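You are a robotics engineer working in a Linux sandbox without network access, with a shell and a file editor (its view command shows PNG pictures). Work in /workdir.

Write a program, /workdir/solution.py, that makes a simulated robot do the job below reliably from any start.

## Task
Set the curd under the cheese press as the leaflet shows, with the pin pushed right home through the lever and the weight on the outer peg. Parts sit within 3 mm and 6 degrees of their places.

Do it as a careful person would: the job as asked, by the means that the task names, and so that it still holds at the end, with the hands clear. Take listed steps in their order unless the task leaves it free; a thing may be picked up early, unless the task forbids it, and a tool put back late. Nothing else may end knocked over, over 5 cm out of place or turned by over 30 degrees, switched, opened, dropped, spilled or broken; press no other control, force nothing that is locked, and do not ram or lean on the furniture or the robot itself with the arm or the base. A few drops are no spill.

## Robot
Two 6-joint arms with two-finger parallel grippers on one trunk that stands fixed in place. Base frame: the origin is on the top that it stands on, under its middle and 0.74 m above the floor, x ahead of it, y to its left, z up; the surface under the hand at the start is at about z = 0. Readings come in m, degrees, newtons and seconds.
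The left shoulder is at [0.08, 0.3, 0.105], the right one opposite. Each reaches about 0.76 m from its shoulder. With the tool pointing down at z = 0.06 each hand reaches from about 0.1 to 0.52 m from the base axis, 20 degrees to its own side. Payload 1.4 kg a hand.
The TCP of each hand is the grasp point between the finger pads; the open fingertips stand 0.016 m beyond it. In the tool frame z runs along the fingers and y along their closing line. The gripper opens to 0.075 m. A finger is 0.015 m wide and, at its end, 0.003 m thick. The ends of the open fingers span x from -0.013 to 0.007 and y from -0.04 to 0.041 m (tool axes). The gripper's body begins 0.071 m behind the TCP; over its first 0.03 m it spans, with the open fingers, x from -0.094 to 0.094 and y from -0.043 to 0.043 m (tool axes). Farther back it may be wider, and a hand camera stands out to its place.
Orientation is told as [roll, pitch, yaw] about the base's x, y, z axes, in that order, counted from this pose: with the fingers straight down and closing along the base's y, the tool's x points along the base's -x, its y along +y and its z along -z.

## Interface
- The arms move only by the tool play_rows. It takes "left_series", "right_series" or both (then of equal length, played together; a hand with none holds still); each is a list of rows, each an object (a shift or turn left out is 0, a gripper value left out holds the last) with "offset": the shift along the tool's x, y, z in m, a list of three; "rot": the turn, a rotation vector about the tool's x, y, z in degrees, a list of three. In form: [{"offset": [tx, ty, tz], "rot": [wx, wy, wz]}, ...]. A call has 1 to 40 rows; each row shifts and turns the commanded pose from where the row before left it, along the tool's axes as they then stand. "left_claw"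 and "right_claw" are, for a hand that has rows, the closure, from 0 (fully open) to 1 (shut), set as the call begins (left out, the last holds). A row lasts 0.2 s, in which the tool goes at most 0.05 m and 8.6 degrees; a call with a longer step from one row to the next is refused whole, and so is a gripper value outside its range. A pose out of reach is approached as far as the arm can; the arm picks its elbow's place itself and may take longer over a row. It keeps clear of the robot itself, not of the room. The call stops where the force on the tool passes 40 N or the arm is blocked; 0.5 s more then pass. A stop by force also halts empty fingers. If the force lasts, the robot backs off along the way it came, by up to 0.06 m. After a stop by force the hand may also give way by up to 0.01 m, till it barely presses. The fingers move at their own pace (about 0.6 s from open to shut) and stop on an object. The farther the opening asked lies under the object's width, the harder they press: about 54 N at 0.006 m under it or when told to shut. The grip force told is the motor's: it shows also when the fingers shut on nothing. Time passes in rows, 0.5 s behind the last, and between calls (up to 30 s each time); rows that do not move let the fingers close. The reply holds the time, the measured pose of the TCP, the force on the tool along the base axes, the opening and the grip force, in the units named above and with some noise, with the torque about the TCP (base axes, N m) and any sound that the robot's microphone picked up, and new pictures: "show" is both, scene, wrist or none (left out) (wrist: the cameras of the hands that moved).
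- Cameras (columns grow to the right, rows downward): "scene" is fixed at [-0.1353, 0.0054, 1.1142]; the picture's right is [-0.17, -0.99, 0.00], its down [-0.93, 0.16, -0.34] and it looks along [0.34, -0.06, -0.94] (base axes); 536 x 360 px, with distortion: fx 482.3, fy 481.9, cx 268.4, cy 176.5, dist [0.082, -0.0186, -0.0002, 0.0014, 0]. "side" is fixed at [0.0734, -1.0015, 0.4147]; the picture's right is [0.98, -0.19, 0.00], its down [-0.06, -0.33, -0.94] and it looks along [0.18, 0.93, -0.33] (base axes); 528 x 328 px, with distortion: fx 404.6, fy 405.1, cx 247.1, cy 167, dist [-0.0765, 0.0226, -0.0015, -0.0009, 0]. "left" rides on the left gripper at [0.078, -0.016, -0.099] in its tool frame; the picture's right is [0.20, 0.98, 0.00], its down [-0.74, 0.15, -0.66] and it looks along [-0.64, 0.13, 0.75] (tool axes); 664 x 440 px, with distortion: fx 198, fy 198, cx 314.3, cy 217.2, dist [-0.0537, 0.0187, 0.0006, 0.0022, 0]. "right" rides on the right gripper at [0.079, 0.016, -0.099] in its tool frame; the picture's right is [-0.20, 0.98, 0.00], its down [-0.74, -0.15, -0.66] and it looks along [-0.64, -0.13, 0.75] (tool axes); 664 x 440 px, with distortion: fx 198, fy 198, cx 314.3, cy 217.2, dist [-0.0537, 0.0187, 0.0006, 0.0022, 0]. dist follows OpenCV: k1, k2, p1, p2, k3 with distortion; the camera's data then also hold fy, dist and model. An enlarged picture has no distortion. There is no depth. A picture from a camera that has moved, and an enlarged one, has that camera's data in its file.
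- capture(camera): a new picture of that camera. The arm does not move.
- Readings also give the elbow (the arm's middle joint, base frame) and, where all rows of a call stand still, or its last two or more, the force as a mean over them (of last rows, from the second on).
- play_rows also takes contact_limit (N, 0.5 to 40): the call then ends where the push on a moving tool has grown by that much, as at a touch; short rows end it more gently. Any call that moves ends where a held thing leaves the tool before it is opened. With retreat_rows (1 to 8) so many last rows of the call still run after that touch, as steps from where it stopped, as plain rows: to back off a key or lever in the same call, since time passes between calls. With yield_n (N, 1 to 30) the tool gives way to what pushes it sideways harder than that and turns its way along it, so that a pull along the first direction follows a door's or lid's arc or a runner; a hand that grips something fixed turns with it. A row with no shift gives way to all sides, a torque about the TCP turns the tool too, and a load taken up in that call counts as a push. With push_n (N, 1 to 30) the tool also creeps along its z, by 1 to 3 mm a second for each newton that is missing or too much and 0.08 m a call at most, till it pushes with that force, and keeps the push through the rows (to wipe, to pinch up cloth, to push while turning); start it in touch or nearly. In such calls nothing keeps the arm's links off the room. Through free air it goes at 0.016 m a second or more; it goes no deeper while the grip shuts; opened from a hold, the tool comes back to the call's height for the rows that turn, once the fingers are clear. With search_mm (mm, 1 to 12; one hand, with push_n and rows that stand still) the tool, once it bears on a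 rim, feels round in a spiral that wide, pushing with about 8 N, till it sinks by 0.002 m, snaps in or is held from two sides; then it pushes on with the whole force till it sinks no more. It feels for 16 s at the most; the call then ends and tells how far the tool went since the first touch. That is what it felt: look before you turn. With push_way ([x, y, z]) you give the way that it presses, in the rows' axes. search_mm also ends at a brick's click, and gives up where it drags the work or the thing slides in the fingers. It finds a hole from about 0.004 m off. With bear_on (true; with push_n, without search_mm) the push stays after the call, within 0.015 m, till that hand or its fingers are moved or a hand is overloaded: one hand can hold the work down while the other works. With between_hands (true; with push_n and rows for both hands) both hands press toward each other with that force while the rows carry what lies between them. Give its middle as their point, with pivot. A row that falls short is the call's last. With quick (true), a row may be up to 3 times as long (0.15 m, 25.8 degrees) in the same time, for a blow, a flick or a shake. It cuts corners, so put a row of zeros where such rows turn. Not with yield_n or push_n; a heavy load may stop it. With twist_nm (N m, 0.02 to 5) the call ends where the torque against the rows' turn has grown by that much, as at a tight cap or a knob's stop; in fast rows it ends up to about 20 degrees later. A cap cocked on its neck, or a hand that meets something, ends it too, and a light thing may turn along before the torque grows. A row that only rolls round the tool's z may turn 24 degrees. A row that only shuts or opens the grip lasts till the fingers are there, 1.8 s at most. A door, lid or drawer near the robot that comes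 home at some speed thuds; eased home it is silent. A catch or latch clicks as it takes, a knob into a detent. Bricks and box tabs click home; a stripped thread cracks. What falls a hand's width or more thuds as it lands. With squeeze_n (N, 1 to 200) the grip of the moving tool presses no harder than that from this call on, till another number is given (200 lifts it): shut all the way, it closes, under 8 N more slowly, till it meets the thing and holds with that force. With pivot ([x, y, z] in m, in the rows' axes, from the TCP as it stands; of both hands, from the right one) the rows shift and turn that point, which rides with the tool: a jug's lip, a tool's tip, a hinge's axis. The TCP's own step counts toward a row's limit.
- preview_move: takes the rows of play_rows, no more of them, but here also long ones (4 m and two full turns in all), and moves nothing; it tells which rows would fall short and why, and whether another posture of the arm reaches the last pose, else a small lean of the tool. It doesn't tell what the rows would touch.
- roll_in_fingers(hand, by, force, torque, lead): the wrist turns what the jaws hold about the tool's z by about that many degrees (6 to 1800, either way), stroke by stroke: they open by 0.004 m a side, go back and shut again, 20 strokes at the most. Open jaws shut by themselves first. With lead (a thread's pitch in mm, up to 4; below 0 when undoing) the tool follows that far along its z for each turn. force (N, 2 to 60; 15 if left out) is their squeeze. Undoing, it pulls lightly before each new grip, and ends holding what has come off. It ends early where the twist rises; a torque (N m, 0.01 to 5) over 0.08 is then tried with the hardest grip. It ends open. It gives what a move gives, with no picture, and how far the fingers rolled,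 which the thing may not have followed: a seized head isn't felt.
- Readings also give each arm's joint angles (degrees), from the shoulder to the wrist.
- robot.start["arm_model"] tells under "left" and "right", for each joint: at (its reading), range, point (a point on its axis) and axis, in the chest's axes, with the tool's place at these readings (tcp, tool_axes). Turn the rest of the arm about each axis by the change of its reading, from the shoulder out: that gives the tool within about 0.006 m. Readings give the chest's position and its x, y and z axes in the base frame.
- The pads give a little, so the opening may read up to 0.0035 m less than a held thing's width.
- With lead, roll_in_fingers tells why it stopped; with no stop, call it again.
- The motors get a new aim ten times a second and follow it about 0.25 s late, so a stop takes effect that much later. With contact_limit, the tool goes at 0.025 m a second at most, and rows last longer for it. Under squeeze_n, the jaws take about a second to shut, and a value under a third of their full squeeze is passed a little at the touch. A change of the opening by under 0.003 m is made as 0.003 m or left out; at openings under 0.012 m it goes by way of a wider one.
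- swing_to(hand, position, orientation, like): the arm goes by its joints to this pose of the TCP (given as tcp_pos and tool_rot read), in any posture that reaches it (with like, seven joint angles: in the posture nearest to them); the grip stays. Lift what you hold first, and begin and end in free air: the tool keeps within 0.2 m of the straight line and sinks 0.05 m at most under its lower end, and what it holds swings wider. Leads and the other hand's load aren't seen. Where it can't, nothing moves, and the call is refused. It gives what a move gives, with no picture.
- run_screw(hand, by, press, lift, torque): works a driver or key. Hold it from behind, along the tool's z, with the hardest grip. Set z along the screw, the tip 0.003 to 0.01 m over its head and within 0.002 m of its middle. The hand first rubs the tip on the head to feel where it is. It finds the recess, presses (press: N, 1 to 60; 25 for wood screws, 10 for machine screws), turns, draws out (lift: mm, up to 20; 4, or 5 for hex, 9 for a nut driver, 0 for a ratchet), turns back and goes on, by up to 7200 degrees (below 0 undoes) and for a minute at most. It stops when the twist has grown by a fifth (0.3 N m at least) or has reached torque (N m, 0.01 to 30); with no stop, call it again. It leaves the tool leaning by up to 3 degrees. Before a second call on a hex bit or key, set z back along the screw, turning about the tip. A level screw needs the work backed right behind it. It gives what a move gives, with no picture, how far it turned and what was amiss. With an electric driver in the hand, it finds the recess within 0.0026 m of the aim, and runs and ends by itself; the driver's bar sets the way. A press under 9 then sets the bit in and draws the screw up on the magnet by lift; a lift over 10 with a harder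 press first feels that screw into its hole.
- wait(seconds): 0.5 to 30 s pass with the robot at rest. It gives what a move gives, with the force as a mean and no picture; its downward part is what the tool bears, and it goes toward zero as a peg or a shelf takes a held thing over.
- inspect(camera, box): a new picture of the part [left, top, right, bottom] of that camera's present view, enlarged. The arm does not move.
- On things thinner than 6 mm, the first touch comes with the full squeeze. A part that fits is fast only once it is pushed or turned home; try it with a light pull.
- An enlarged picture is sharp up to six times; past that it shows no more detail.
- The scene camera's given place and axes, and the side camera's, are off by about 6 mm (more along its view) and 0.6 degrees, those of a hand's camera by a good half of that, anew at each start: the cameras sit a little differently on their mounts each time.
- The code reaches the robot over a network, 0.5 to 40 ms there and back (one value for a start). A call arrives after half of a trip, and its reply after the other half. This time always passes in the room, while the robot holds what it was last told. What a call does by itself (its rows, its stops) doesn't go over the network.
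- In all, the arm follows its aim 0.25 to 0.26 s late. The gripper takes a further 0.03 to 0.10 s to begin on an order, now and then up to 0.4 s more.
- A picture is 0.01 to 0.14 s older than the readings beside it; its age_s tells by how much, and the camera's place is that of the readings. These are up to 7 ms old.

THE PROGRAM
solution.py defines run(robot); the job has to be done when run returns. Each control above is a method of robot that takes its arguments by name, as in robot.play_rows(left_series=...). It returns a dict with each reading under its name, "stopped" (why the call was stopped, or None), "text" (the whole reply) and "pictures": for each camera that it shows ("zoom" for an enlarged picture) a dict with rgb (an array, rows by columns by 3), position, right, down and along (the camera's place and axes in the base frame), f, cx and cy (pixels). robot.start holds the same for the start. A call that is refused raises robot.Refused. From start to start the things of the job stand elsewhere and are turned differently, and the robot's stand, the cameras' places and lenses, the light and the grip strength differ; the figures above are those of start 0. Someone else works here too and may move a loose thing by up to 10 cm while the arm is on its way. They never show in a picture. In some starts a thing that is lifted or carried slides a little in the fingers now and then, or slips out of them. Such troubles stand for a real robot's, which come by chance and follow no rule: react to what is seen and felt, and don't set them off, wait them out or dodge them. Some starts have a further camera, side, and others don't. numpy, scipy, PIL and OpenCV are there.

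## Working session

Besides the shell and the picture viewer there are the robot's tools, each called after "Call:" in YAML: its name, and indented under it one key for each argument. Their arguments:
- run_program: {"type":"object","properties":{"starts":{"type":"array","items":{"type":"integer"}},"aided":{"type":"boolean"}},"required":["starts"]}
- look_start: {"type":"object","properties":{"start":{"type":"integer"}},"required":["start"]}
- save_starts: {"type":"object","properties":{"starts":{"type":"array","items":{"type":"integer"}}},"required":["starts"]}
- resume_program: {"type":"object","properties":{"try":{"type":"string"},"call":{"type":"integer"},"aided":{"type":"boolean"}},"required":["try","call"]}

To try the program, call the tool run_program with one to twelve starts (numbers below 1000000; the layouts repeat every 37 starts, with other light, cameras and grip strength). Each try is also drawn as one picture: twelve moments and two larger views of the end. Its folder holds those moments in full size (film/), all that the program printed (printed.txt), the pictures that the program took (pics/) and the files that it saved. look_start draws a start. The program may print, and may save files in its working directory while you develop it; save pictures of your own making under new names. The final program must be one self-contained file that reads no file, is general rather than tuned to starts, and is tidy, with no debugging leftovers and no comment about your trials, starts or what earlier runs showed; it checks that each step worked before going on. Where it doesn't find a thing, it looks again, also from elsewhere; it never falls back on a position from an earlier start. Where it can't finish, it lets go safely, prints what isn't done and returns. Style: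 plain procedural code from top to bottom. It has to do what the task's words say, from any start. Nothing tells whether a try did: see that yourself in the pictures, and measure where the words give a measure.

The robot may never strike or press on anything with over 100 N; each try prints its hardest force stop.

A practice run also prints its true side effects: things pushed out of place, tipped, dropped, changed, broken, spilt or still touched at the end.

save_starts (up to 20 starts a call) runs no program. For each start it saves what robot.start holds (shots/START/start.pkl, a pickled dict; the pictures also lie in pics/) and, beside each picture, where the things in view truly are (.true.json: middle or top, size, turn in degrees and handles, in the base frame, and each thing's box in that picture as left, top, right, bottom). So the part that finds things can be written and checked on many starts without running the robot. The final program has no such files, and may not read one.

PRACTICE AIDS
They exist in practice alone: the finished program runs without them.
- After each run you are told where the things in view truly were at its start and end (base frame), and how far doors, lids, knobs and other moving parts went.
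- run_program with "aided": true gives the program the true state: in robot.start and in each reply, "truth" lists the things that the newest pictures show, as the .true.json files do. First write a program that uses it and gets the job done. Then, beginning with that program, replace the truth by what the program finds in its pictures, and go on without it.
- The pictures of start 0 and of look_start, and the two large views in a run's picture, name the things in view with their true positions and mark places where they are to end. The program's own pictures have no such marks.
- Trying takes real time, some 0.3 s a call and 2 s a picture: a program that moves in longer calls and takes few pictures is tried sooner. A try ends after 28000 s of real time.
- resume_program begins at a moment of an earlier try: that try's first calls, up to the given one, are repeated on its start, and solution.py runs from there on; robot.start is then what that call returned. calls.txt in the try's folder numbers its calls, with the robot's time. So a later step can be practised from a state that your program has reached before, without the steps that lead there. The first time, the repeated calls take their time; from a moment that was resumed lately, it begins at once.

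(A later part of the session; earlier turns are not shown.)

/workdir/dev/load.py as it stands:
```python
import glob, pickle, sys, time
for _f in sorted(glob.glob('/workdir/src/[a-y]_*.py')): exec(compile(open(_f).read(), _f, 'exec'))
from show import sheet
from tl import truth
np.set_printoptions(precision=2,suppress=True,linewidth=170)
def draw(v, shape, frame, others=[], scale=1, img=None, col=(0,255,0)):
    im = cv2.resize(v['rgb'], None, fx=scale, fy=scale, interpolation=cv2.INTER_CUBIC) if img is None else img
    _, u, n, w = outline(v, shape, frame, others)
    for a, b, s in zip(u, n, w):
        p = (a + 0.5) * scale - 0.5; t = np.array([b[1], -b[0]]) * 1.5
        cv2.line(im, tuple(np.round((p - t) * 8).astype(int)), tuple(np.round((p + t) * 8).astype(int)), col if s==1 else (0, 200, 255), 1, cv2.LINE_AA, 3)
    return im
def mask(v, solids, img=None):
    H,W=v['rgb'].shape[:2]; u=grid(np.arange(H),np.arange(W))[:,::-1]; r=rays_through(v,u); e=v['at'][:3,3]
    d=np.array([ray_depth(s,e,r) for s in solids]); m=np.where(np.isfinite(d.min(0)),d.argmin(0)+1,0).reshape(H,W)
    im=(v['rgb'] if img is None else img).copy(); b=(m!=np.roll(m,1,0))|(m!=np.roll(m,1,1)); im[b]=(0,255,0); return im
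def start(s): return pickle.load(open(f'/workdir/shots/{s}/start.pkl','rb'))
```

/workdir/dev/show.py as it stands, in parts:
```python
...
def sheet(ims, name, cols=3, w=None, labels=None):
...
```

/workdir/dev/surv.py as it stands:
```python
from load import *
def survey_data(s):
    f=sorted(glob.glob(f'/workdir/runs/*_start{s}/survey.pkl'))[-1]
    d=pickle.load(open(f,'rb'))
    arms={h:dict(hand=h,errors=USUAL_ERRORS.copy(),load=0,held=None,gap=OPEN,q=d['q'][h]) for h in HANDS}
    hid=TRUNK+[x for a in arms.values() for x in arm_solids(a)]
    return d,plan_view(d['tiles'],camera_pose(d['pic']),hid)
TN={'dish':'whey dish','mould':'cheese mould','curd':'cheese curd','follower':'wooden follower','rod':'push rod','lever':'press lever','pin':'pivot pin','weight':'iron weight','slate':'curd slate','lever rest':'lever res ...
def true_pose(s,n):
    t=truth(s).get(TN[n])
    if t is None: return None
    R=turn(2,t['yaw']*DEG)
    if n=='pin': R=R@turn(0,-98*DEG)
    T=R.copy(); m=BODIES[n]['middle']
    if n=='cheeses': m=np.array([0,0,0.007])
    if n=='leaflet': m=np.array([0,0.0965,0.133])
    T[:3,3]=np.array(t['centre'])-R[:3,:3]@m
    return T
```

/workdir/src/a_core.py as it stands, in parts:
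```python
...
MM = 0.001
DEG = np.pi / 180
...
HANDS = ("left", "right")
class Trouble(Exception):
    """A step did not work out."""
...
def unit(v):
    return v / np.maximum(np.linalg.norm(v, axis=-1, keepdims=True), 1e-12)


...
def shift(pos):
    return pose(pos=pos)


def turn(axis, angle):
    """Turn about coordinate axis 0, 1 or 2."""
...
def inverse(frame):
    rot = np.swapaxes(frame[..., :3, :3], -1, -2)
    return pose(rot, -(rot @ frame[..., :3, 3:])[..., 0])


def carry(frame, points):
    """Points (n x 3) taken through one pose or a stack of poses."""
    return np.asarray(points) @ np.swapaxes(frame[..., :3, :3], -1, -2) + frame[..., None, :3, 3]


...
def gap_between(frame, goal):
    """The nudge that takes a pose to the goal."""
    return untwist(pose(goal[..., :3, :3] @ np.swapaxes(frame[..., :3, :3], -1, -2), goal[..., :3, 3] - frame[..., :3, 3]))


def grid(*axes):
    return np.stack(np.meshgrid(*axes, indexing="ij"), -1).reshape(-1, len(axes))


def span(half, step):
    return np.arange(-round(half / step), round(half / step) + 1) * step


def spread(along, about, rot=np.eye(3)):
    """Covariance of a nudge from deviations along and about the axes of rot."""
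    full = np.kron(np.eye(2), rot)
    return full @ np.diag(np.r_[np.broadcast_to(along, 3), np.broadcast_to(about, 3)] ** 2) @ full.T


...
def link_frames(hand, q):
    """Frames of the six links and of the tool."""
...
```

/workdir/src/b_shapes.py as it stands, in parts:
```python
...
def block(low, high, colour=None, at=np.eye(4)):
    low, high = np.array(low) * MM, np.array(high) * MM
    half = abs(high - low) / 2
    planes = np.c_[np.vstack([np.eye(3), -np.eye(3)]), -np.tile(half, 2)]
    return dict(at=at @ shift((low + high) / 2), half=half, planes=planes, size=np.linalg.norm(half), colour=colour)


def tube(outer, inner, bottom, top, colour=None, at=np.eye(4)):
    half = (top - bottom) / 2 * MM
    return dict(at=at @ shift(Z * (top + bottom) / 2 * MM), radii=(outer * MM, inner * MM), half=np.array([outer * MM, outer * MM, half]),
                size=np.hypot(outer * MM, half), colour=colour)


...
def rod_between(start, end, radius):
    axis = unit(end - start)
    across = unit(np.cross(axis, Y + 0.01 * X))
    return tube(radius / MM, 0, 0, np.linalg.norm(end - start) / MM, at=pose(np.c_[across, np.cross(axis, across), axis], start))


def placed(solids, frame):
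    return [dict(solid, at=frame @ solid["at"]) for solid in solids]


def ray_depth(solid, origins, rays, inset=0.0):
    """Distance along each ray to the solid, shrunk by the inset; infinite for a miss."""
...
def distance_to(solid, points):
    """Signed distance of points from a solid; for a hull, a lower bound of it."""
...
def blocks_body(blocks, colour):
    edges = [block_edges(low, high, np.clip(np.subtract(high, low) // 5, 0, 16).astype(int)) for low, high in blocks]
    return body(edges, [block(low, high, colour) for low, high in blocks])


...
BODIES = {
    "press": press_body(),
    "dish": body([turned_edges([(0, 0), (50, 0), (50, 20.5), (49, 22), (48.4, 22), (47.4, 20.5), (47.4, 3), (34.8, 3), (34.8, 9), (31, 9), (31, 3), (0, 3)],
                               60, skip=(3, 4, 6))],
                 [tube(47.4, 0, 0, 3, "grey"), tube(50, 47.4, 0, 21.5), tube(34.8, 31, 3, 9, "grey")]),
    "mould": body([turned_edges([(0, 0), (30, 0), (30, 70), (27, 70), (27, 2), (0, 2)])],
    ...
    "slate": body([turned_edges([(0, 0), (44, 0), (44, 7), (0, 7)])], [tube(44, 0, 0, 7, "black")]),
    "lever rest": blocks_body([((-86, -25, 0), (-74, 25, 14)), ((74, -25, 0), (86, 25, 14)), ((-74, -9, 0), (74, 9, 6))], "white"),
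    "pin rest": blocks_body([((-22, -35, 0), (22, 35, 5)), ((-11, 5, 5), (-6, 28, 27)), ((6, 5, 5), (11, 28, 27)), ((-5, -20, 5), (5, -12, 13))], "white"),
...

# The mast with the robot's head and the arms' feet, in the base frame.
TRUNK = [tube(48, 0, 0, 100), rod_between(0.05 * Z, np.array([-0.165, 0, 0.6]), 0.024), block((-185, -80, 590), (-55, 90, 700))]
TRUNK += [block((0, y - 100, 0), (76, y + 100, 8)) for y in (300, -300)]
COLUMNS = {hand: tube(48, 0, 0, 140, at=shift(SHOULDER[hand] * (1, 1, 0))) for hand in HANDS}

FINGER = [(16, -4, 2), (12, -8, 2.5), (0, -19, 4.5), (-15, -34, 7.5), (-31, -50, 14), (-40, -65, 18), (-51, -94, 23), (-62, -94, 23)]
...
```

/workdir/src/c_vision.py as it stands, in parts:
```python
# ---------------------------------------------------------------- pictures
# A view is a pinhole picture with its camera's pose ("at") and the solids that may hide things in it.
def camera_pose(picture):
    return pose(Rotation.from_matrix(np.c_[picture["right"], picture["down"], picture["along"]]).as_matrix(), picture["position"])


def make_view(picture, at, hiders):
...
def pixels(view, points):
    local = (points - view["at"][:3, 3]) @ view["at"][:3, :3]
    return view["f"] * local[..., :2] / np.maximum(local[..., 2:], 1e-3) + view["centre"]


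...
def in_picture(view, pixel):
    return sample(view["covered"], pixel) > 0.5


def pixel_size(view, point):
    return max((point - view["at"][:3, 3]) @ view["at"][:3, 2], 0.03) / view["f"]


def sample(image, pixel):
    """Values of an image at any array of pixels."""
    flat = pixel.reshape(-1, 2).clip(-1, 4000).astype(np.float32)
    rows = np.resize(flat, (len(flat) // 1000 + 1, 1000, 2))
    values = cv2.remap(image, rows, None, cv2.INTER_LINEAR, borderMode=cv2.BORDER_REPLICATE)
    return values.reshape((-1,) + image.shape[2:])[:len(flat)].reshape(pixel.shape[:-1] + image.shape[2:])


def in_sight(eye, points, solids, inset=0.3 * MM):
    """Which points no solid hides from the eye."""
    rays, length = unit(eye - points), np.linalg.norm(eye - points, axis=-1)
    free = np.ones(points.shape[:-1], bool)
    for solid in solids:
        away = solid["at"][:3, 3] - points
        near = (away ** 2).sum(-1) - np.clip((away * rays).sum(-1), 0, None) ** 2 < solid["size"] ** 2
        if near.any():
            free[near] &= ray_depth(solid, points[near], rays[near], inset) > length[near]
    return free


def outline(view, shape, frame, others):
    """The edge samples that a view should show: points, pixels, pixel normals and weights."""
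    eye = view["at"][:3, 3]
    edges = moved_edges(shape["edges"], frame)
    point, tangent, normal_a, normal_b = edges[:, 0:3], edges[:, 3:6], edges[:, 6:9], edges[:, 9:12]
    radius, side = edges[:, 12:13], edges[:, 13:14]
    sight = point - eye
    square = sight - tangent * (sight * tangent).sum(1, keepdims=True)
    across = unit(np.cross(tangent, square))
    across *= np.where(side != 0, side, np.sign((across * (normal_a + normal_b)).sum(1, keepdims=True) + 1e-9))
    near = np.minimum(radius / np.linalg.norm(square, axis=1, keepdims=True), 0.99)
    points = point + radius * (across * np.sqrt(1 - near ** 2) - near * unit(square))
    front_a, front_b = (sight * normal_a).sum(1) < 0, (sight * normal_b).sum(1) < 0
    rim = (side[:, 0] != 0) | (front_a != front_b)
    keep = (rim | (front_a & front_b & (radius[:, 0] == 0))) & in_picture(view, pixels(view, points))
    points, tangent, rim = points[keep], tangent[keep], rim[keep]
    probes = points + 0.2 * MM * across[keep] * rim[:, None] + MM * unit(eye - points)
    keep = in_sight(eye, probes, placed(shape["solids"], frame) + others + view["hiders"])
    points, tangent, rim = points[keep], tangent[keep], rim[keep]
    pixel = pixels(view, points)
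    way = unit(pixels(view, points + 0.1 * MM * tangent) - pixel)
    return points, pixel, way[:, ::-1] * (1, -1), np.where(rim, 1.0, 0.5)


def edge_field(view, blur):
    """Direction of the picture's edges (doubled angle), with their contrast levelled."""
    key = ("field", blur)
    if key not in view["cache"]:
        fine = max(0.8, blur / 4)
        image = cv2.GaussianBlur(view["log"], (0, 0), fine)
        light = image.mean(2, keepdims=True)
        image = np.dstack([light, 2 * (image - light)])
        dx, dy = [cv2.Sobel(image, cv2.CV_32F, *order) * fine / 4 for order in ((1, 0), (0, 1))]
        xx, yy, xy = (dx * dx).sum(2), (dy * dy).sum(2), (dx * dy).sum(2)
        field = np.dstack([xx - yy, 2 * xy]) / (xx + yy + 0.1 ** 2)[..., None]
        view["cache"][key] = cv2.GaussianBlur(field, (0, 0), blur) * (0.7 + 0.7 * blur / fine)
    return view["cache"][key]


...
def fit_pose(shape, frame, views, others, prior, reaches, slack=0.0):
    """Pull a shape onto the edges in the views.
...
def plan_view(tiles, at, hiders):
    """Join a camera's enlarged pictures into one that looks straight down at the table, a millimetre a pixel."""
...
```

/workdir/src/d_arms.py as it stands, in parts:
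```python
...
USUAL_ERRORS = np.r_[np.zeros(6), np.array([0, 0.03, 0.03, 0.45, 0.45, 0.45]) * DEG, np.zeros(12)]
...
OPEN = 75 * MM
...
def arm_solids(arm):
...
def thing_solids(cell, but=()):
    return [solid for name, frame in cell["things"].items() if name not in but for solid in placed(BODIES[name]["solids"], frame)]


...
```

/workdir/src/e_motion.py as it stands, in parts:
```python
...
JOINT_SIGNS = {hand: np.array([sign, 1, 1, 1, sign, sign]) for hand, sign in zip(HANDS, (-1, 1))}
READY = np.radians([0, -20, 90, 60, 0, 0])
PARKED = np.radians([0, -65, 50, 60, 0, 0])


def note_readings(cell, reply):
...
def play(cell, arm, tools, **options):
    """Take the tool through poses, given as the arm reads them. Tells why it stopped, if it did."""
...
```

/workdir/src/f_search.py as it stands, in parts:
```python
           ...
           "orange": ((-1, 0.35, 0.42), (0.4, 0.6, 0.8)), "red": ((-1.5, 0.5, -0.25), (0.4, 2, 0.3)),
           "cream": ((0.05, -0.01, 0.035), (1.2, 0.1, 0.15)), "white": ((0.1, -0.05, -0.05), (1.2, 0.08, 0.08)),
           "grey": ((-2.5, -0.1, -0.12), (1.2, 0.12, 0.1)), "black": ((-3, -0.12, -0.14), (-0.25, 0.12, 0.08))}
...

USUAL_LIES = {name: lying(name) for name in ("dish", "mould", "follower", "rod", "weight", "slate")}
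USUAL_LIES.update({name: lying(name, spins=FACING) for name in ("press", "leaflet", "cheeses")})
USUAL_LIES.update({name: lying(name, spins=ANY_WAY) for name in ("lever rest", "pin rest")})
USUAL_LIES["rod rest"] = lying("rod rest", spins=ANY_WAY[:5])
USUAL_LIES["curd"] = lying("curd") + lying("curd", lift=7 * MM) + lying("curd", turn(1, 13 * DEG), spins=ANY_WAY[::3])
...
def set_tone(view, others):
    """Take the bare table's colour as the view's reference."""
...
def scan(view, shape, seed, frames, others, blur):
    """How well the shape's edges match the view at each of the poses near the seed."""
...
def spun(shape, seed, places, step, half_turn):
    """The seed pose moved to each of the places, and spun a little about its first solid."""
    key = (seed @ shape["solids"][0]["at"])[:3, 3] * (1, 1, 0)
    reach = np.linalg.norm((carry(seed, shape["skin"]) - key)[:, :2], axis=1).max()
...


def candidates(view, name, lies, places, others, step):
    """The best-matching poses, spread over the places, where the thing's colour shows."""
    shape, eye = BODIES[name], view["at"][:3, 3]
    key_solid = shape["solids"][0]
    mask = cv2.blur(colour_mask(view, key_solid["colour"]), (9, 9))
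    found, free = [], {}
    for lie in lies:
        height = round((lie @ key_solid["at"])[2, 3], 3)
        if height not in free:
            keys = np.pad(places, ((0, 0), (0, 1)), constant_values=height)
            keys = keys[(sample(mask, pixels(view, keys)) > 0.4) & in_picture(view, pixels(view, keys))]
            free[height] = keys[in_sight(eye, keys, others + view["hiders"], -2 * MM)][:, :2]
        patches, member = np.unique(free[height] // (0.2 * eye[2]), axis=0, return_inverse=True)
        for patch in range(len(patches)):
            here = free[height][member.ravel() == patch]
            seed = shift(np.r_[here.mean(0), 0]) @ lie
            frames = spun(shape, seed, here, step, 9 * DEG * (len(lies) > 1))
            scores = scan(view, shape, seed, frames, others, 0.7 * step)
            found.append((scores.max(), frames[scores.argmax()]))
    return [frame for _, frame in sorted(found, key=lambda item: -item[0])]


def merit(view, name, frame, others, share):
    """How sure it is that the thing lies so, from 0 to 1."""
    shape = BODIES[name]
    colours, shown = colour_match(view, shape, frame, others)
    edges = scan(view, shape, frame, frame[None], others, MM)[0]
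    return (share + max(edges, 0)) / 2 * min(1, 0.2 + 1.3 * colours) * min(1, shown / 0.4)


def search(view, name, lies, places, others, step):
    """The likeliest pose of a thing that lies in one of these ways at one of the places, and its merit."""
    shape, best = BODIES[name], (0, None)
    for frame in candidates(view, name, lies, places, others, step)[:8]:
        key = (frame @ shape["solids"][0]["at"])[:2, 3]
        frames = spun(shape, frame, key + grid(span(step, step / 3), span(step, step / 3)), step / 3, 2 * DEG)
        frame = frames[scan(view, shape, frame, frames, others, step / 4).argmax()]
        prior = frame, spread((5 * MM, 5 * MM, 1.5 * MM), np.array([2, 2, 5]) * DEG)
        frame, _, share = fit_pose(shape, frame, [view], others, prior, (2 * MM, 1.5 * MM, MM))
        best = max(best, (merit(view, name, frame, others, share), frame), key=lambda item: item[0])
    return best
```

View /workdir/pics/a.png

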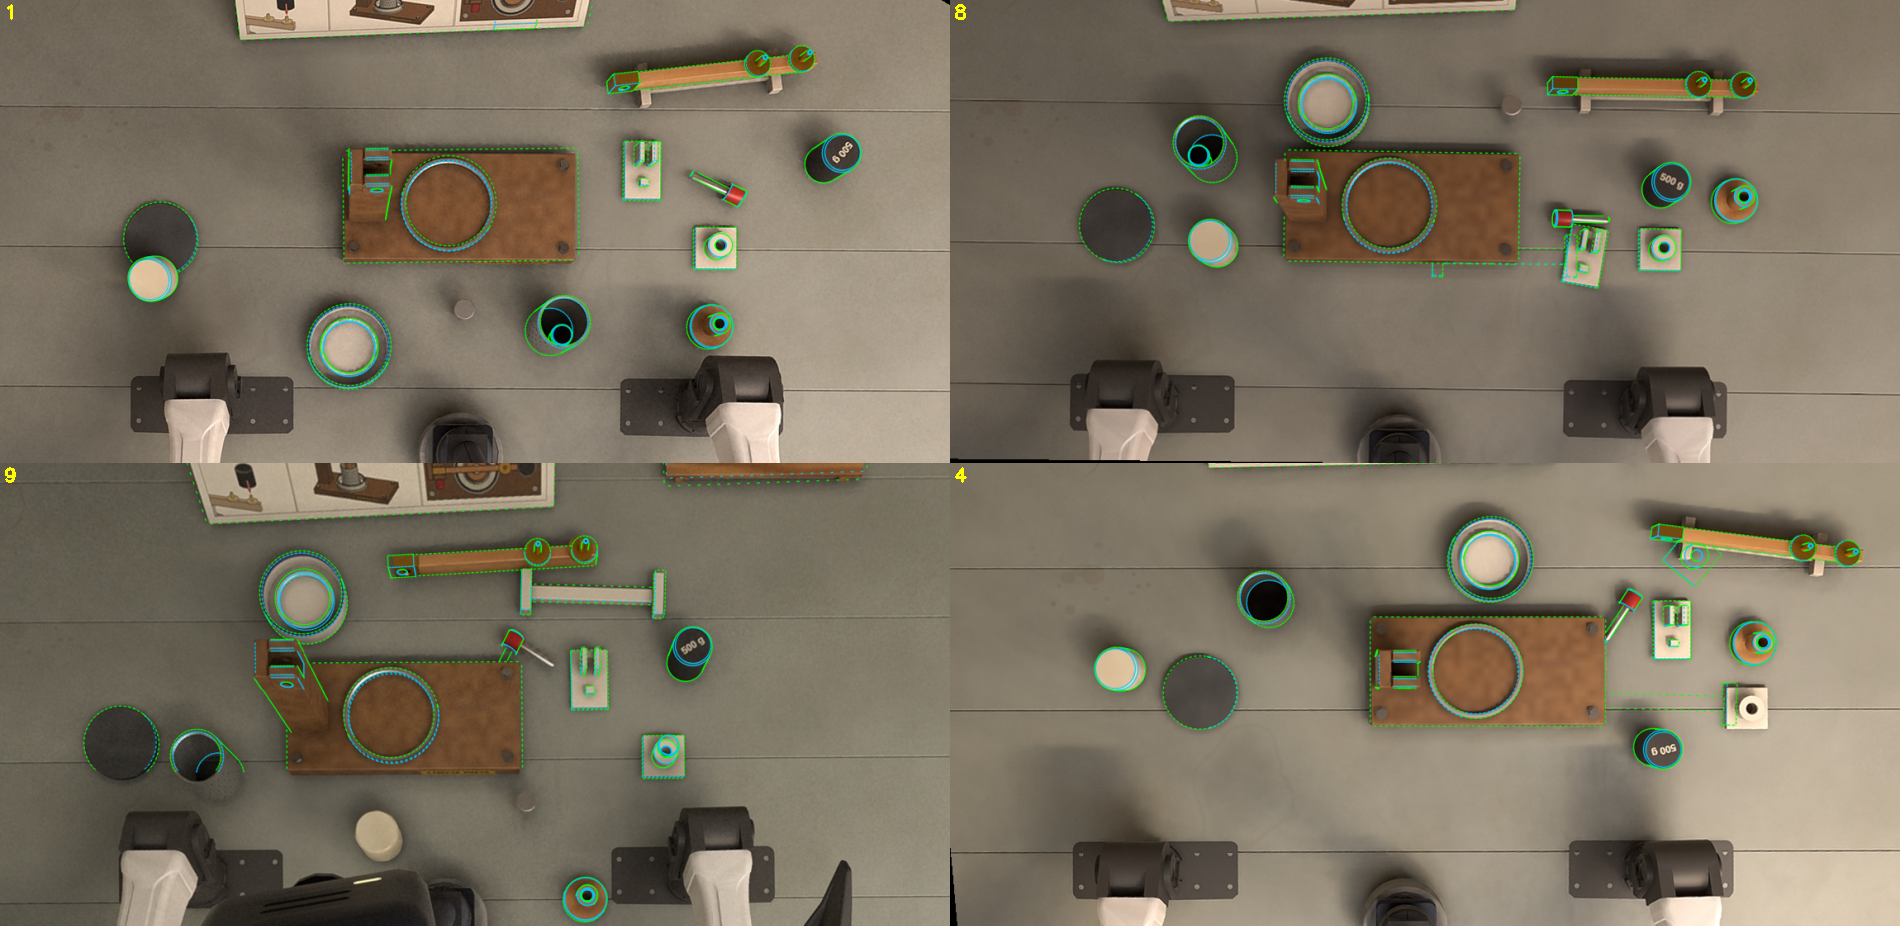

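```bash
cd /workdir; python - <<'E'
s=open('src/f_search.py').read()
s=s.replace('''"cream": ((0.05, -0.01, 0.035), (1.2, 0.1, 0.15)), "white": ((0.1, -0.05, -0.05), (1.2, 0.08, 0.08)),''','''"cream": ((0, -0.1, 0.03), (1.4, 0.1, 0.16)), "white": ((0.1, -0.14, -0.14), (1.4, 0.08, 0.08)),''')
s=s.replace('''    return (share + max(edges, 0)) / 2 * min(1, 0.2 + 1.3 * colours) * min(1, shown / 0.4)
''','''    return (share + max(edges, 0)) / 2 * min(1, 0.2 + 1.3 * colours) * min(1, 0.3 + 0.9 * shown)


def overlaps(name, frame, others):
    """Whether a thing would be partly inside another."""
    skin = carry(frame, BODIES[name]["skin"])
    near = [solid for solid in others if distance_to(solid, frame[:3, 3]) < 2 * BODIES[name]["size"]]
    depth = np.min([distance_to(solid, skin) for solid in near] + [np.ones(len(skin))], axis=0)
    return depth.min() < -6 * MM or (depth < -0.5 * MM).mean() > 0.15
''')
s=s.replace('''    return [frame for _, frame in sorted(found, key=lambda item: -item[0])]
''','''    found.sort(key=lambda item: -item[0])
    return [frame for _, frame in found[:40] if not overlaps(name, frame, others)][:8]
''')
s=s.replace("others, step)[:8]:","others, step):")
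open('src/f_search.py','w').write(s)
E
cd dev; cat > t_feet.py <<'E'
from surv import *
ims=[]
for s in range(10):
    d,v=survey_data(s); set_tone(v,[]); v['hiders']=v['hiders'][:2]+v['hiders'][5:]
    m,T=search(v,'press',USUAL_LIES['press'],grid(np.arange(0.1,0.5,0.008),np.arange(-0.5,0.5,0.008)),[],0.008)
    T1,told,share=fit_pose(BODIES['press'],T,[v],[],(T,spread((0.01,0.01,0.015),np.array([0.7,0.7,3])*DEG)),[4*MM,3*MM,2*MM,2*MM,MM,MM])
    up=shift(T1[:3,3]*(1,1,0))@turn(2,np.arctan2(T1[1,0],T1[0,0])); v['at']=up@inverse(T1)@v['at']
    oth=placed(BODIES['press']['solids'],up); A=[];B=[];Zs=[]
    for n in ('dish','follower','weight','mould','slate','pin rest','rod rest'):
        G=true_pose(s,n); c=(G@BODIES[n]['solids'][0]['at'])[:2,3]
        m,F=search(v,n,USUAL_LIES[n],c+grid(span(0.04,0.004),span(0.04,0.004)),oth,0.004)
        if m>0.55: A.append(F[:2,3]);B.append(G[:2,3])
    A=np.array(A);B=np.array(B); a=A-A.mean(0); b=B-B.mean(0); th=np.arctan2((a[:,0]*b[:,1]-a[:,1]*b[:,0]).sum(),(a*b).sum())
    C=shift(np.r_[B.mean(0),0])@turn(2,th)@shift(-np.r_[A.mean(0),0]); v['at']=C@v['at']
    print(s,'share %.2f'%share,'corr',gap_between(T1,up)*[1e3,1e3,1e3,57,57,57],'resid',(carry(C,np.pad(A,((0,0),(0,1))))[:,:2]-B).std(0)*1e3,'press',(C@up)[:2,3]*1e3,np.degrees(np.arctan2((C@up)[1,0],(C@up)[0,0])).round(1))
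    g=grid(np.arange(0.1,-0.02,-0.001),np.arange(0.42,-0.42,-0.001)); ims.append(sample(v['rgb'],pixels(v,np.c_[g,0*g[:,0]+0.004])).reshape(-1,840,3)[:120])
    pickle.dump((v['at'],C@up),open(f'/tmp/cam{s}.pkl','wb'))
M=np.median(ims,0).astype(np.uint8); G=M.mean(2)
print('rows',[(100-i,int(G[i,35:50].mean())) for i in range(15,105,1) if abs(G[i+1,35:50].mean()-G[i-1,35:50].mean())>15])
print('cols',[(420-j,int(G[50:70,j].mean())) for j in range(1,839) if abs(G[50:70,j+1].mean()-G[50:70,j-1].mean())>20])
hs=[]
for s in (0,9,10,13,2,18):
    p=start(s)['pictures']['scene']; v=make_view(p,camera_pose(p),[]); hs.append(mask(v,TRUNK))
sheet(hs,'a',cols=3); sheet([M],'b',cols=1,w=1680)
E
python t_feet.py
```

```text
0 share 0.89 corr [ 0.    0.    2.82 -0.28  0.37  0.  ] resid [0.59 0.71] press [250.32 -35.11] -90.0
1 share 0.91 corr [ 0.    0.   18.36 -0.03 -0.23 -0.  ] resid [0.42 0.64] press [300.23  15.14] -90.1
2 share 0.90 corr [ 0.    0.   12.81  0.99  0.29 -0.  ] resid [0.34 0.63] press [299.74 -84.95] -90.1
3 share 0.91 corr [ 0.    0.   -0.59  0.4  -0.1   0.  ] resid [0.54 0.46] press [300.29  65.16] -90.0
4 share 0.92 corr [ 0.    0.    0.23  0.45  0.04 -0.  ] resid [0.25 0.92] press [300.02 -86.  ] -90.1
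5 share 0.89 corr [ 0.    0.    5.98 -0.03 -0.09 -0.  ] resid [0.6  0.37] press [300.17 -84.66] -90.0
6 share 0.92 corr [ 0.    0.   -5.9   0.07 -0.11  0.  ] resid [0.54 0.66] press [299.72 -35.25] -90.1
7 share 0.88 corr [ 0.    0.   -2.31 -0.5  -0.08 -0.  ] resid [0.67 1.02] press [300.14 -84.44] -90.0
8 share 0.93 corr [ 0.    0.    8.17 -0.35  0.08  0.  ] resid [0.53 0.35] press [300.01  15.33] -90.1
9 share 0.91 corr [ 0.    0.    9.96 -0.44 -0.27 -0.  ] resid [0.49 0.21] press [250.61  65.54] -90.0
rows [(26, 78), (25, 104)]
cols [(400, 87), (399, 59), (373, 102), (312, 157), (311, 138), (310, 126), (309, 112), (308, 100), (307, 85), (201, 62), (200, 88), (199, 122), (-199, 111), (-200, 84), (-201, 61), (-352, 157), (-353, 131), (-398, 83), (-399, 114), (-400, 150)]
```

View /workdir/pics/a.png

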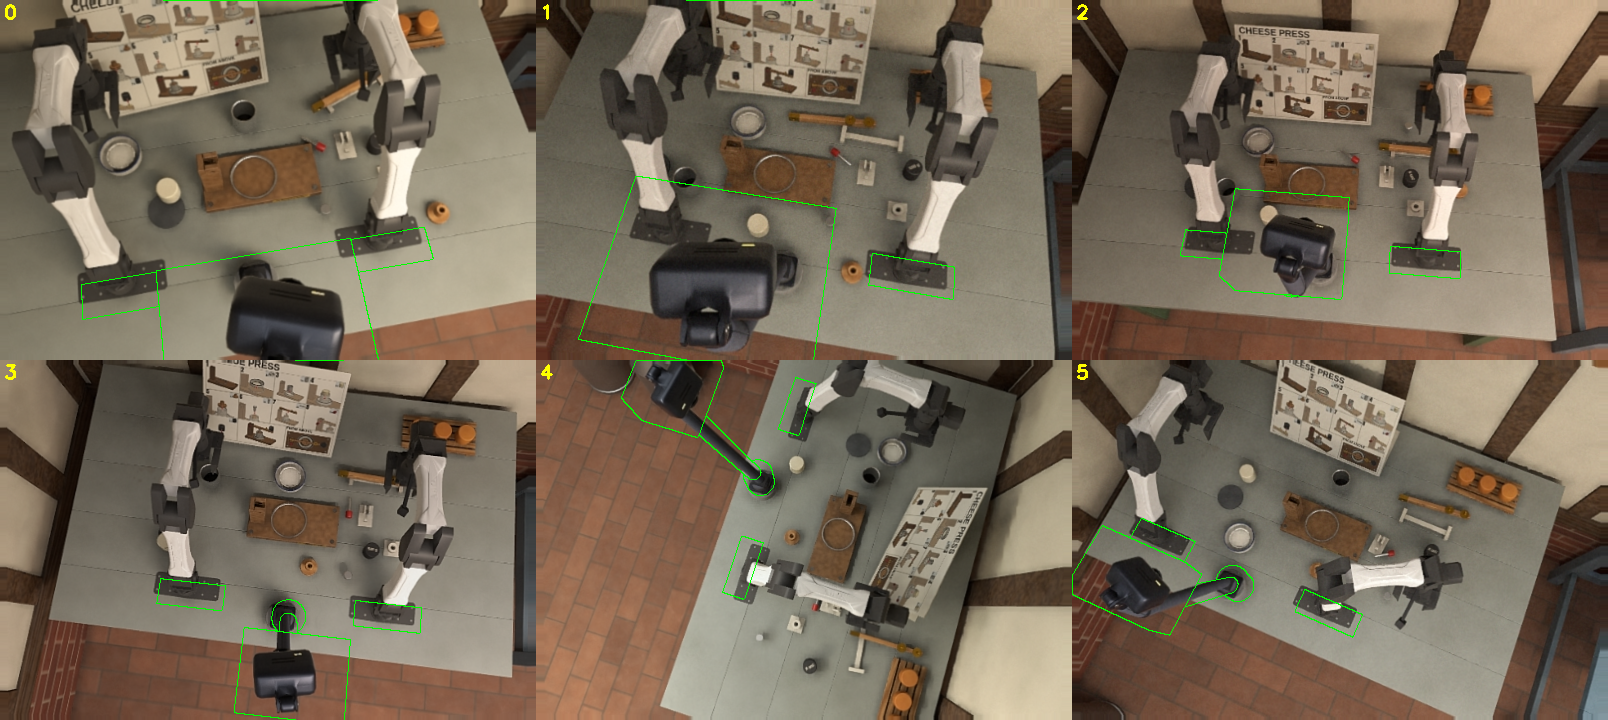

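View /workdir/pics/b.png

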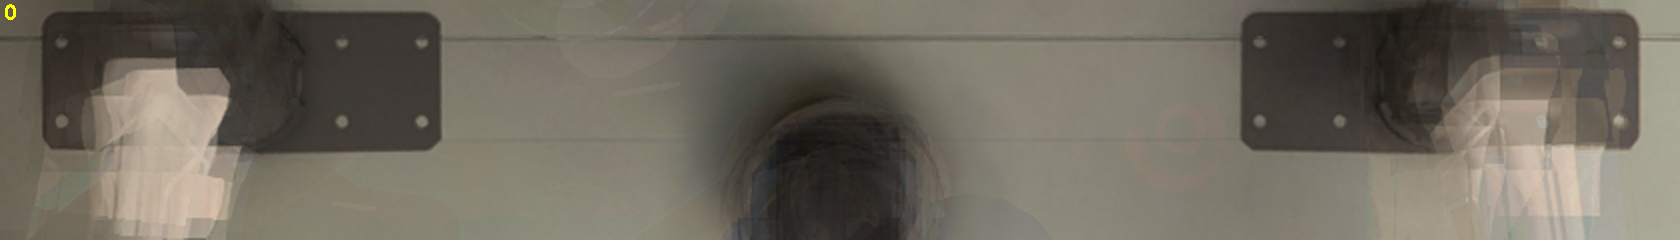

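```bash
cd /workdir; python - <<'E'
s=open('src/b_shapes.py').read()
a=s.index('# The mast with'); b=s.index('COLUMNS =')
s=s[:a]+'''# The mast with the robot's head and the arms' feet, in the base frame.
FEET = blocks_body([((25.5, y - 99.5, 0), (94.5, y + 99.5, 5)) for y in (300, -300)], "black")
TRUNK = [tube(55, 0, 0, 40), tube(42, 0, 40, 100), rod_between(0.05 * Z, np.array([-0.165, 0, 0.6]), 0.024),
         block((-178, -45, 600), (-88, 55, 665))] + FEET["solids"]
'''+s[b:]
open('src/b_shapes.py','w').write(s)
s=open('src/c_vision.py').read()
a=s.index('    rays, length = unit(eye - points)'); b=s.index('def outline')
s=s[:a]+'''    free = np.ones(len(points), bool)
    if not solids or not len(points):
        return free
    rays, length = unit(eye - points), np.linalg.norm(eye - points, axis=-1)
    centres, sizes = np.array([solid["at"][:3, 3] for solid in solids]) - eye, np.array([solid["size"] for solid in solids])
    along = (-rays @ centres.T).clip(0, length[:, None])
    near = (centres ** 2).sum(1) + along * (along + 2 * rays @ centres.T) < (sizes - inset) ** 2
    for k in np.flatnonzero(near.any(0)):
        free[near[:, k]] &= ray_depth(solids[k], points[near[:, k]], rays[near[:, k]], inset) > length[near[:, k]]
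    return free


'''+s[b:]
open('src/c_vision.py','w').write(s)
s=open('src/f_search.py').read()
s=s.replace('"white": ((0.1,','"white": ((0.15,')
open('src/f_search.py','w').write(s)
s=open('src/e_motion.py').read()
s=s.replace('''READY = np.radians([0, -20, 90, 60, 0, 0])
PARKED = np.radians([0, -65, 50, 60, 0, 0])
''','''READY = np.radians([0, -20, 90, 60, 0, 0])
# The way from ready to leaning back out of the scene camera's view; its rows straddle the base axis.
LEANING_BACK = np.linspace(READY, np.radians([0, -65, 52, 70, 0, 0]), 13)
''')
s+='''def lean_over(cell, arm, postures):
    for _ in range(4):
        nearest = abs(postures - arm["q"])[:, 1:4].sum(1).argmin()
        if nearest == len(postures) - 1:
            return
        play(cell, arm, link_frames(arm["hand"], postures[nearest:])[-1])
    raise Trouble(f"the {arm['hand']} arm does not lean over")


'''
open('src/e_motion.py','w').write(s)
E
cat > src/g_survey.py <<'E'
# ---------------------------------------------------------------- the scene camera

SEARCH_ORDER = ("leaflet", "cheeses", "dish", "curd", "lever", "follower", "pin", "slate", "weight", "mould",
                "pin rest", "rod rest", "lever rest", "rod")
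FOUND = 0.42


def robot_solids(cell):
    return TRUNK + [solid for arm in cell["arms"].values() for solid in arm_solids(arm)]


def table_places(step):
    return grid(np.arange(-0.02, 0.7, step), np.arange(-0.68, 0.68, step))


def scene_view(cell):
    """The table as the scene camera shows it, joined from enlarged pictures."""
    robot, picture = cell["robot"], cell["robot"].start["pictures"]["scene"]
    view = make_view(picture, cell["scene"], [])
    pixel = pixels(view, np.pad(table_places(0.02), ((0, 0), (0, 1))))
    pixel = pixel[in_picture(view, pixel)]
    size = np.array(picture["rgb"].shape[1::-1])
    tile = size * 1.1 * MM / pixel_size(view, 0.3 * X)
    low, high = pixel.min(0), pixel.max(0)
    counts = np.ceil((high - low) / tile / 0.95).astype(int)
    tiles = []
    for corner in grid(*[np.linspace(low[k], high[k] - tile[k], counts[k]) for k in (0, 1)]):
        if ((pixel > corner) & (pixel < corner + tile)).all(1).sum() > 3:
            box = np.r_[corner - 4, corner + tile + 4].clip(0, np.tile(size, 2)).round().astype(int).tolist()
            tiles.append(robot.inspect(camera="scene", box=box)["pictures"]["zoom"])
    view = plan_view(tiles, cell["scene"], robot_solids(cell))
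    set_tone(view, thing_solids(cell))
    return view


def levelled(frame):
    """The pose set upright on the table."""
    return shift(frame[:3, 3] * (1, 1, 0)) @ turn(2, np.arctan2(frame[1, 0], frame[0, 0]))


def find_press(cell, view):
    """Find the press, and correct the scene camera so that the press stands level and the arms' feet are where they belong."""
    worth, press = search(view, "press", USUAL_LIES["press"], table_places(0.008), [], 0.008)
    if worth < 0.25:
        raise Trouble("the press is not to be seen")
    prior = press, spread((0.01, 0.01, 0.015), np.array([0.7, 0.7, 3]) * DEG)
    press = fit_pose(BODIES["press"], press, [view], [], prior, np.array([4, 3, 2, 2, 1, 1]) * MM)[0]
    mend = levelled(press) @ inverse(press)
    level = dict(view, at=mend @ view["at"], hiders=[solid for arm in cell["arms"].values() for solid in arm_solids(arm)])
    frames = spun(FEET, np.eye(4), (0.06, 0.3) + grid(span(0.045, 0.003), span(0.045, 0.003)), 0.003, 2 * DEG)
    feet = frames[scan(level, FEET, np.eye(4), frames, [], 2 * MM).argmax()]
    feet, _, share = fit_pose(FEET, feet, [level], [], (feet, spread((0.01, 0.01, 1e-5), (1e-5, 1e-5, DEG))), np.array([3, 2, 1]) * MM)
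    if share > 0.4:
        mend = inverse(feet) @ mend
    view["at"], cell["scene"] = mend @ view["at"], mend @ cell["scene"]
    cell["things"]["press"] = levelled(mend @ press)


def find_things(cell, view, names):
    for name in names:
        cell["things"].pop(name, None)
    for name in names:
        step = 0.003 if name == "rod" else 0.004
        worth, frame = search(view, name, USUAL_LIES[name], table_places(step), thing_solids(cell), step)
        cell.setdefault("worth", {})[name] = worth
        if worth > FOUND:
            cell["things"][name] = frame


E
cd dev; cat > t_search.py <<'E'
from surv import *
for s in map(int,sys.argv[1:]):
    t0=time.time(); d,v=survey_data(s); set_tone(v,[]); img=v['rgb'].copy(); out=[]
    cell=dict(things={},scene=camera_pose(d['pic']),arms={h:dict(hand=h,errors=USUAL_ERRORS.copy(),load=0,held=None,gap=OPEN,q=d['q'][h]) for h in HANDS})
    find_press(cell,v); find_things(cell,v,SEARCH_ORDER)
    for n in SEARCH_ORDER:
        T=cell['things'].get(n); G=true_pose(s,n); e='-'
        if T is not None:
            draw(v,BODIES[n],T,thing_solids(cell,[n]),img=img)
            if G is not None: e='%.0f'%(1000*np.linalg.norm(carry(T,BODIES[n]['middle'][None])-carry(G,BODIES[n]['middle'][None])))
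        out.append(f'{n[:7]} {cell["worth"][n]:.2f} e{e};')
    print(s,(cell['things']['press'][:2,3]*1000).round(1),*out,'%.0fs'%(time.time()-t0),flush=True)
    cv2.imwrite(f'/workdir/pics/s{s}.png',img[50:850,100:1450,::-1])
    pickle.dump(cell,open(f'/tmp/cell{s}.pkl','wb'))
E
export OMP_NUM_THREADS=1 OPENBLAS_NUM_THREADS=1; python t_search.py 0 1 2 3 4 > /tmp/o1 & python t_search.py 5 6 7 8 9 > /tmp/o2; wait; cat /tmp/o1 /tmp/o2
```

```text
0 [251.  -35.3] leaflet 0.84 e5; cheeses 0.61 e1; dish 0.82 e2; curd 0.90 e1; lever 0.74 e4; followe 0.77 e1; pin 0.53 e3; slate 0.83 e1; weight 0.87 e1; mould 0.76 e0; pin res 0.66 e1; rod res 0.75 e1; lever r 0.18 e-; rod 0.62 e2; 20s
1 [300.7  14.9] leaflet 0.94 e3; cheeses 0.24 e-; dish 0.92 e1; curd 0.87 e0; lever 0.79 e3; followe 0.81 e1; pin 0.63 e3; slate 0.85 e1; weight 0.92 e2; mould 0.78 e0; pin res 0.66 e1; rod res 0.81 e1; lever r 0.18 e-; rod 0.63 e2; 26s
2 [299.3 -84.8] leaflet 0.92 e3; cheeses 0.78 e1; dish 0.88 e2; curd 0.88 e1; lever 0.75 e8; followe 0.81 e0; pin 0.63 e2; slate 0.83 e1; weight 0.89 e1; mould 0.73 e1; pin res 0.65 e1; rod res 0.90 e1; lever r 0.49 e241; rod 0.59 e2; 22s
3 [300.7  65.4] leaflet 0.70 e4; cheeses 0.70 e2; dish 0.85 e2; curd 0.85 e1; lever 0.71 e1; followe 0.86 e1; pin 0.67 e7; slate 0.91 e1; weight 0.87 e1; mould 0.70 e1; pin res 0.66 e1; rod res 0.77 e0; lever r 0.71 e1; rod 0.47 e305; 23s
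4 [299.2 -86.2] leaflet 0.98 e4; cheeses 0.73 e5; dish 0.93 e2; curd 0.88 e0; lever 0.76 e5; followe 0.82 e2; pin 0.73 e2; slate 0.78 e1; weight 0.89 e1; mould 0.80 e2; pin res 0.62 e2; rod res 0.84 e2; lever r 0.33 e-; rod 0.49 e3; 22s
5 [300.7 -85.1] leaflet 0.81 e4; cheeses 0.70 e3; dish 0.85 e2; curd 0.89 e1; lever 0.75 e5; followe 0.85 e1; pin 0.67 e3; slate 0.93 e1; weight 0.92 e1; mould 0.73 e1; pin res 0.67 e1; rod res 0.75 e0; lever r 0.34 e-; rod 0.61 e1; 22s
6 [299.2 -36.1] leaflet 0.98 e4; cheeses 0.76 e3; dish 0.94 e1; curd 0.91 e1; lever 0.81 e7; followe 0.81 e1; pin 0.58 e3; slate 0.56 e6; weight 0.84 e2; mould 0.83 e2; pin res 0.72 e3; rod res 0.84 e1; lever r 0.42 e-; rod 0.71 e2; 23s
7 [301.3 -83.9] leaflet 0.98 e4; cheeses 0.75 e3; dish 0.85 e3; curd 0.86 e3; lever 0.76 e6; followe 0.84 e1; pin 0.76 e3; slate 0.87 e3; weight 0.91 e2; mould 0.70 e1; pin res 0.68 e1; rod res 0.79 e1; lever r 0.82 e2; rod 0.66 e2; 24s
8 [299.8  15.5] leaflet 0.70 e5; cheeses 0.69 e2; dish 0.87 e1; curd 0.89 e1; lever 0.74 e18; followe 0.82 e0; pin 0.68 e2; slate 0.83 e1; weight 0.87 e1; mould 0.72 e1; pin res 0.70 e2; rod res 0.80 e0; lever r 0.26 e-; rod 0.47 e372; 21s
9 [250.9  64.8] leaflet 0.90 e-; cheeses 0.69 e1; dish 0.77 e1; curd 0.89 e1; lever 0.66 e11; followe 0.85 e1; pin 0.58 e4; slate 0.95 e1; weight 0.93 e1; mould 0.71 e1; pin res 0.69 e1; rod res 0.76 e1; lever r 0.78 e2; rod 0.45 e129; 23s
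```

```bash
cd /workdir/dev; cat > t_rod.py <<'E'
from surv import *
ims=[]
for s in (3,8,9,4):
    d,v=survey_data(s); cell=pickle.load(open(f'/tmp/cell{s}.pkl','rb'))
    v['at']=cell['scene']@inverse(camera_pose(d['pic']))@v['at']; set_tone(v,[]); oth=thing_solids(cell,['rod'])
    G=true_pose(s,'rod'); m,T=search(v,'rod',USUAL_LIES['rod'],G[:2,3]+grid(span(0.009,0.003),span(0.009,0.003)),oth,0.003)
    print(s,m,scan(v,BODIES['rod'],T,T[None],oth,MM),scan(v,BODIES['rod'],T,T[None],oth,2*MM))
    for F in (T,cell['things']['rod']):
        u=pixels(v,F[:3,3]+0.03*Z).astype(int); c=lambda im:im[u[1]-45:u[1]+45,u[0]-45:u[0]+45]
        ims+= [c(v['rgb']),c(draw(v,BODIES['rod'],F,oth))]
sheet(ims,'a',cols=8,w=200)
E
python t_rod.py
```

```text
3 0.46981809500382626 [0.43] [0.5]
8 0.4545064943675372 [0.38] [0.41]
9 0.3691633651480295 [0.28] [0.34]
4 0.48730065902053543 [0.39] [0.43]
```

View /workdir/pics/a.png

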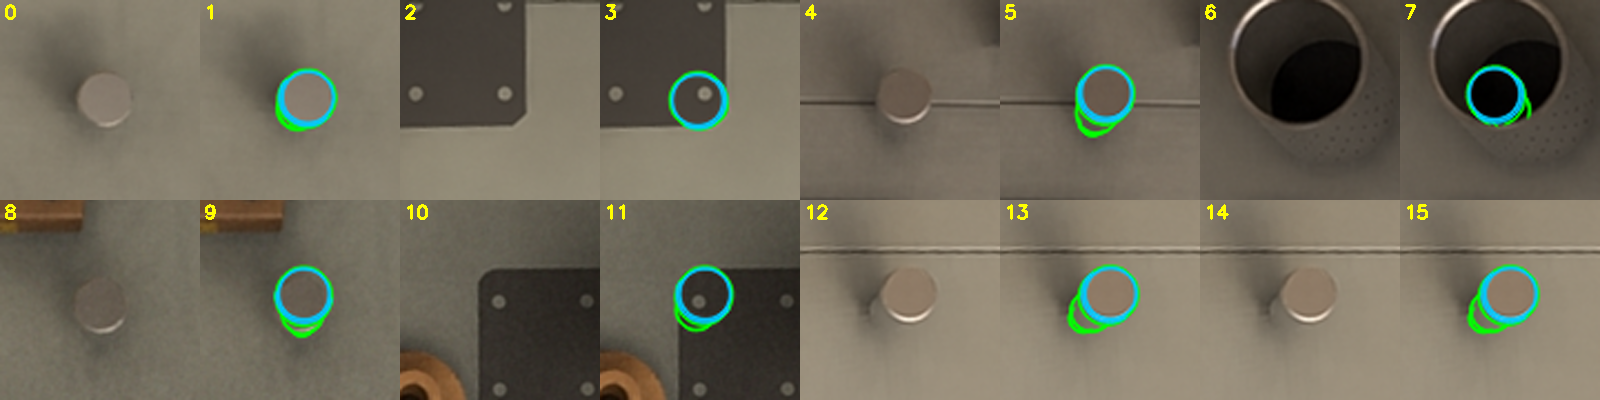

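```bash
cd /workdir; python - <<'E'
s=open('src/f_search.py').read()
s=s.replace('''def candidates(''','''def backdrop(view, points, others):
    """A discount for points that show against a known thing, whose edges may deceive."""
    eye = view["at"][:3, 3]
    behind = eye + (points - eye) * (eye[2] - MM) / np.maximum(eye[2] - points[:, 2:], 0.02)
    return np.where(in_sight(eye, behind, others + view["hiders"]), 1, 0.7)


def candidates(''')
s=s.replace('''            free[height] = keys[in_sight(eye, keys, others + view["hiders"], -2 * MM)][:, :2]
        patches, member = np.unique(free[height] // (0.2 * eye[2]), axis=0, return_inverse=True)
        for patch in range(len(patches)):
            here = free[height][member.ravel() == patch]
            seed = shift(np.r_[here.mean(0), 0]) @ lie
            frames = spun(shape, seed, here, step, 9 * DEG * (len(lies) > 1))
            scores = scan(view, shape, seed, frames, others, 0.7 * step)
''','''            keys = keys[in_sight(eye, keys, others + view["hiders"], -2 * MM)]
            free[height] = keys[:, :2], backdrop(view, keys, others)
        spots, discount = free[height]
        patches = spots // (0.2 * eye[2]) @ (1, 1000)
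        for patch in np.unique(patches):
            here = patches == patch
            seed = shift(np.r_[spots[here].mean(0), 0]) @ lie
            frames = spun(shape, seed, spots[here], step, 9 * DEG * (len(lies) > 1))
            scores = scan(view, shape, seed, frames, others, 0.7 * step).reshape(here.sum(), -1) * discount[here, None]
''')
s=s.replace('''    return (share + max(edges, 0)) / 2 * min(1, 0.2 + 1.3 * colours) * min(1, 0.3 + 0.9 * shown)
''','''    discount = backdrop(view, carry(frame, shape["skin"]), others).mean()
    return (share + max(edges, 0)) / 2 * min(1, 0.2 + 1.3 * colours) * min(1, 0.3 + 0.9 * shown) * discount
''')
open('src/f_search.py','w').write(s)
s=open('src/c_vision.py').read()
s=s.replace("(xx + yy + 0.1 ** 2)","(xx + yy + 0.06 ** 2)")
open('src/c_vision.py','w').write(s)
E
sed -i 's/^FOUND = 0.42/FOUND = 0.38/' src/g_survey.py
cd dev; export OMP_NUM_THREADS=1 OPENBLAS_NUM_THREADS=1; python t_search.py 0 1 2 3 4 > /tmp/o1 & python t_search.py 5 6 7 8 9 > /tmp/o2; wait; cat /tmp/o1 /tmp/o2 | sed 's/leaflet.*lever 0/lever 0/; s/followe[^;]*;//; s/weight[^;]*;//'
```

```text
0 [251.  -35.3] lever 0.74 e4;  pin 0.58 e3; slate 0.82 e1;  mould 0.80 e0; pin res 0.70 e1; rod res 0.79 e1; lever r 0.17 e-; rod 0.70 e2; 19s
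1 [300.7  14.9] lever 0.80 e3;  pin 0.66 e3; slate 0.84 e1;  mould 0.83 e0; pin res 0.68 e1; rod res 0.84 e1; lever r 0.19 e-; rod 0.71 e2; 27s
2 [299.3 -84.8] lever 0.76 e8;  pin 0.64 e2; slate 0.85 e2;  mould 0.76 e1; pin res 0.67 e1; rod res 0.94 e1; lever r 0.53 e3; rod 0.66 e2; 22s
3 [300.7  65.4] lever 0.72 e1;  pin 0.67 e7; slate 0.95 e1;  mould 0.76 e1; pin res 0.70 e1; rod res 0.81 e0; lever r 0.74 e0; rod 0.54 e2; 24s
4 [299.2 -86.2] lever 0.76 e5;  pin 0.72 e2; slate 0.83 e1;  mould 0.86 e2; pin res 0.63 e2; rod res 0.88 e2; lever r 0.34 e-; rod 0.56 e3; 24s
5 [300.7 -85.1] lever 0.76 e5;  pin 0.62 e3; slate 0.97 e1;  mould 0.78 e1; pin res 0.72 e1; rod res 0.79 e0; lever r 0.28 e-; rod 0.67 e1; 23s
6 [299.2 -36.1] lever 0.82 e7;  pin 0.60 e3; slate 0.56 e6;  mould 0.86 e2; pin res 0.74 e3; rod res 0.83 e2; lever r 0.24 e-; rod 0.77 e2; 23s
7 [301.3 -83.9] lever 0.77 e6;  pin 0.80 e3; slate 0.90 e3;  mould 0.75 e1; pin res 0.71 e1; rod res 0.83 e1; lever r 0.84 e1; rod 0.74 e2; 23s
8 [299.8  15.5] lever 0.75 e18;  pin 0.69 e2; slate 0.88 e1;  mould 0.77 e1; pin res 0.72 e2; rod res 0.84 e0; lever r 0.26 e-; rod 0.52 e1; 22s
9 [248.8  66. ] lever 0.67 e5;  pin 0.57 e3; slate 0.98 e4;  mould 0.75 e4; pin res 0.73 e1; rod res 0.80 e1; lever r 0.81 e2; rod 0.43 e5; 24s
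```

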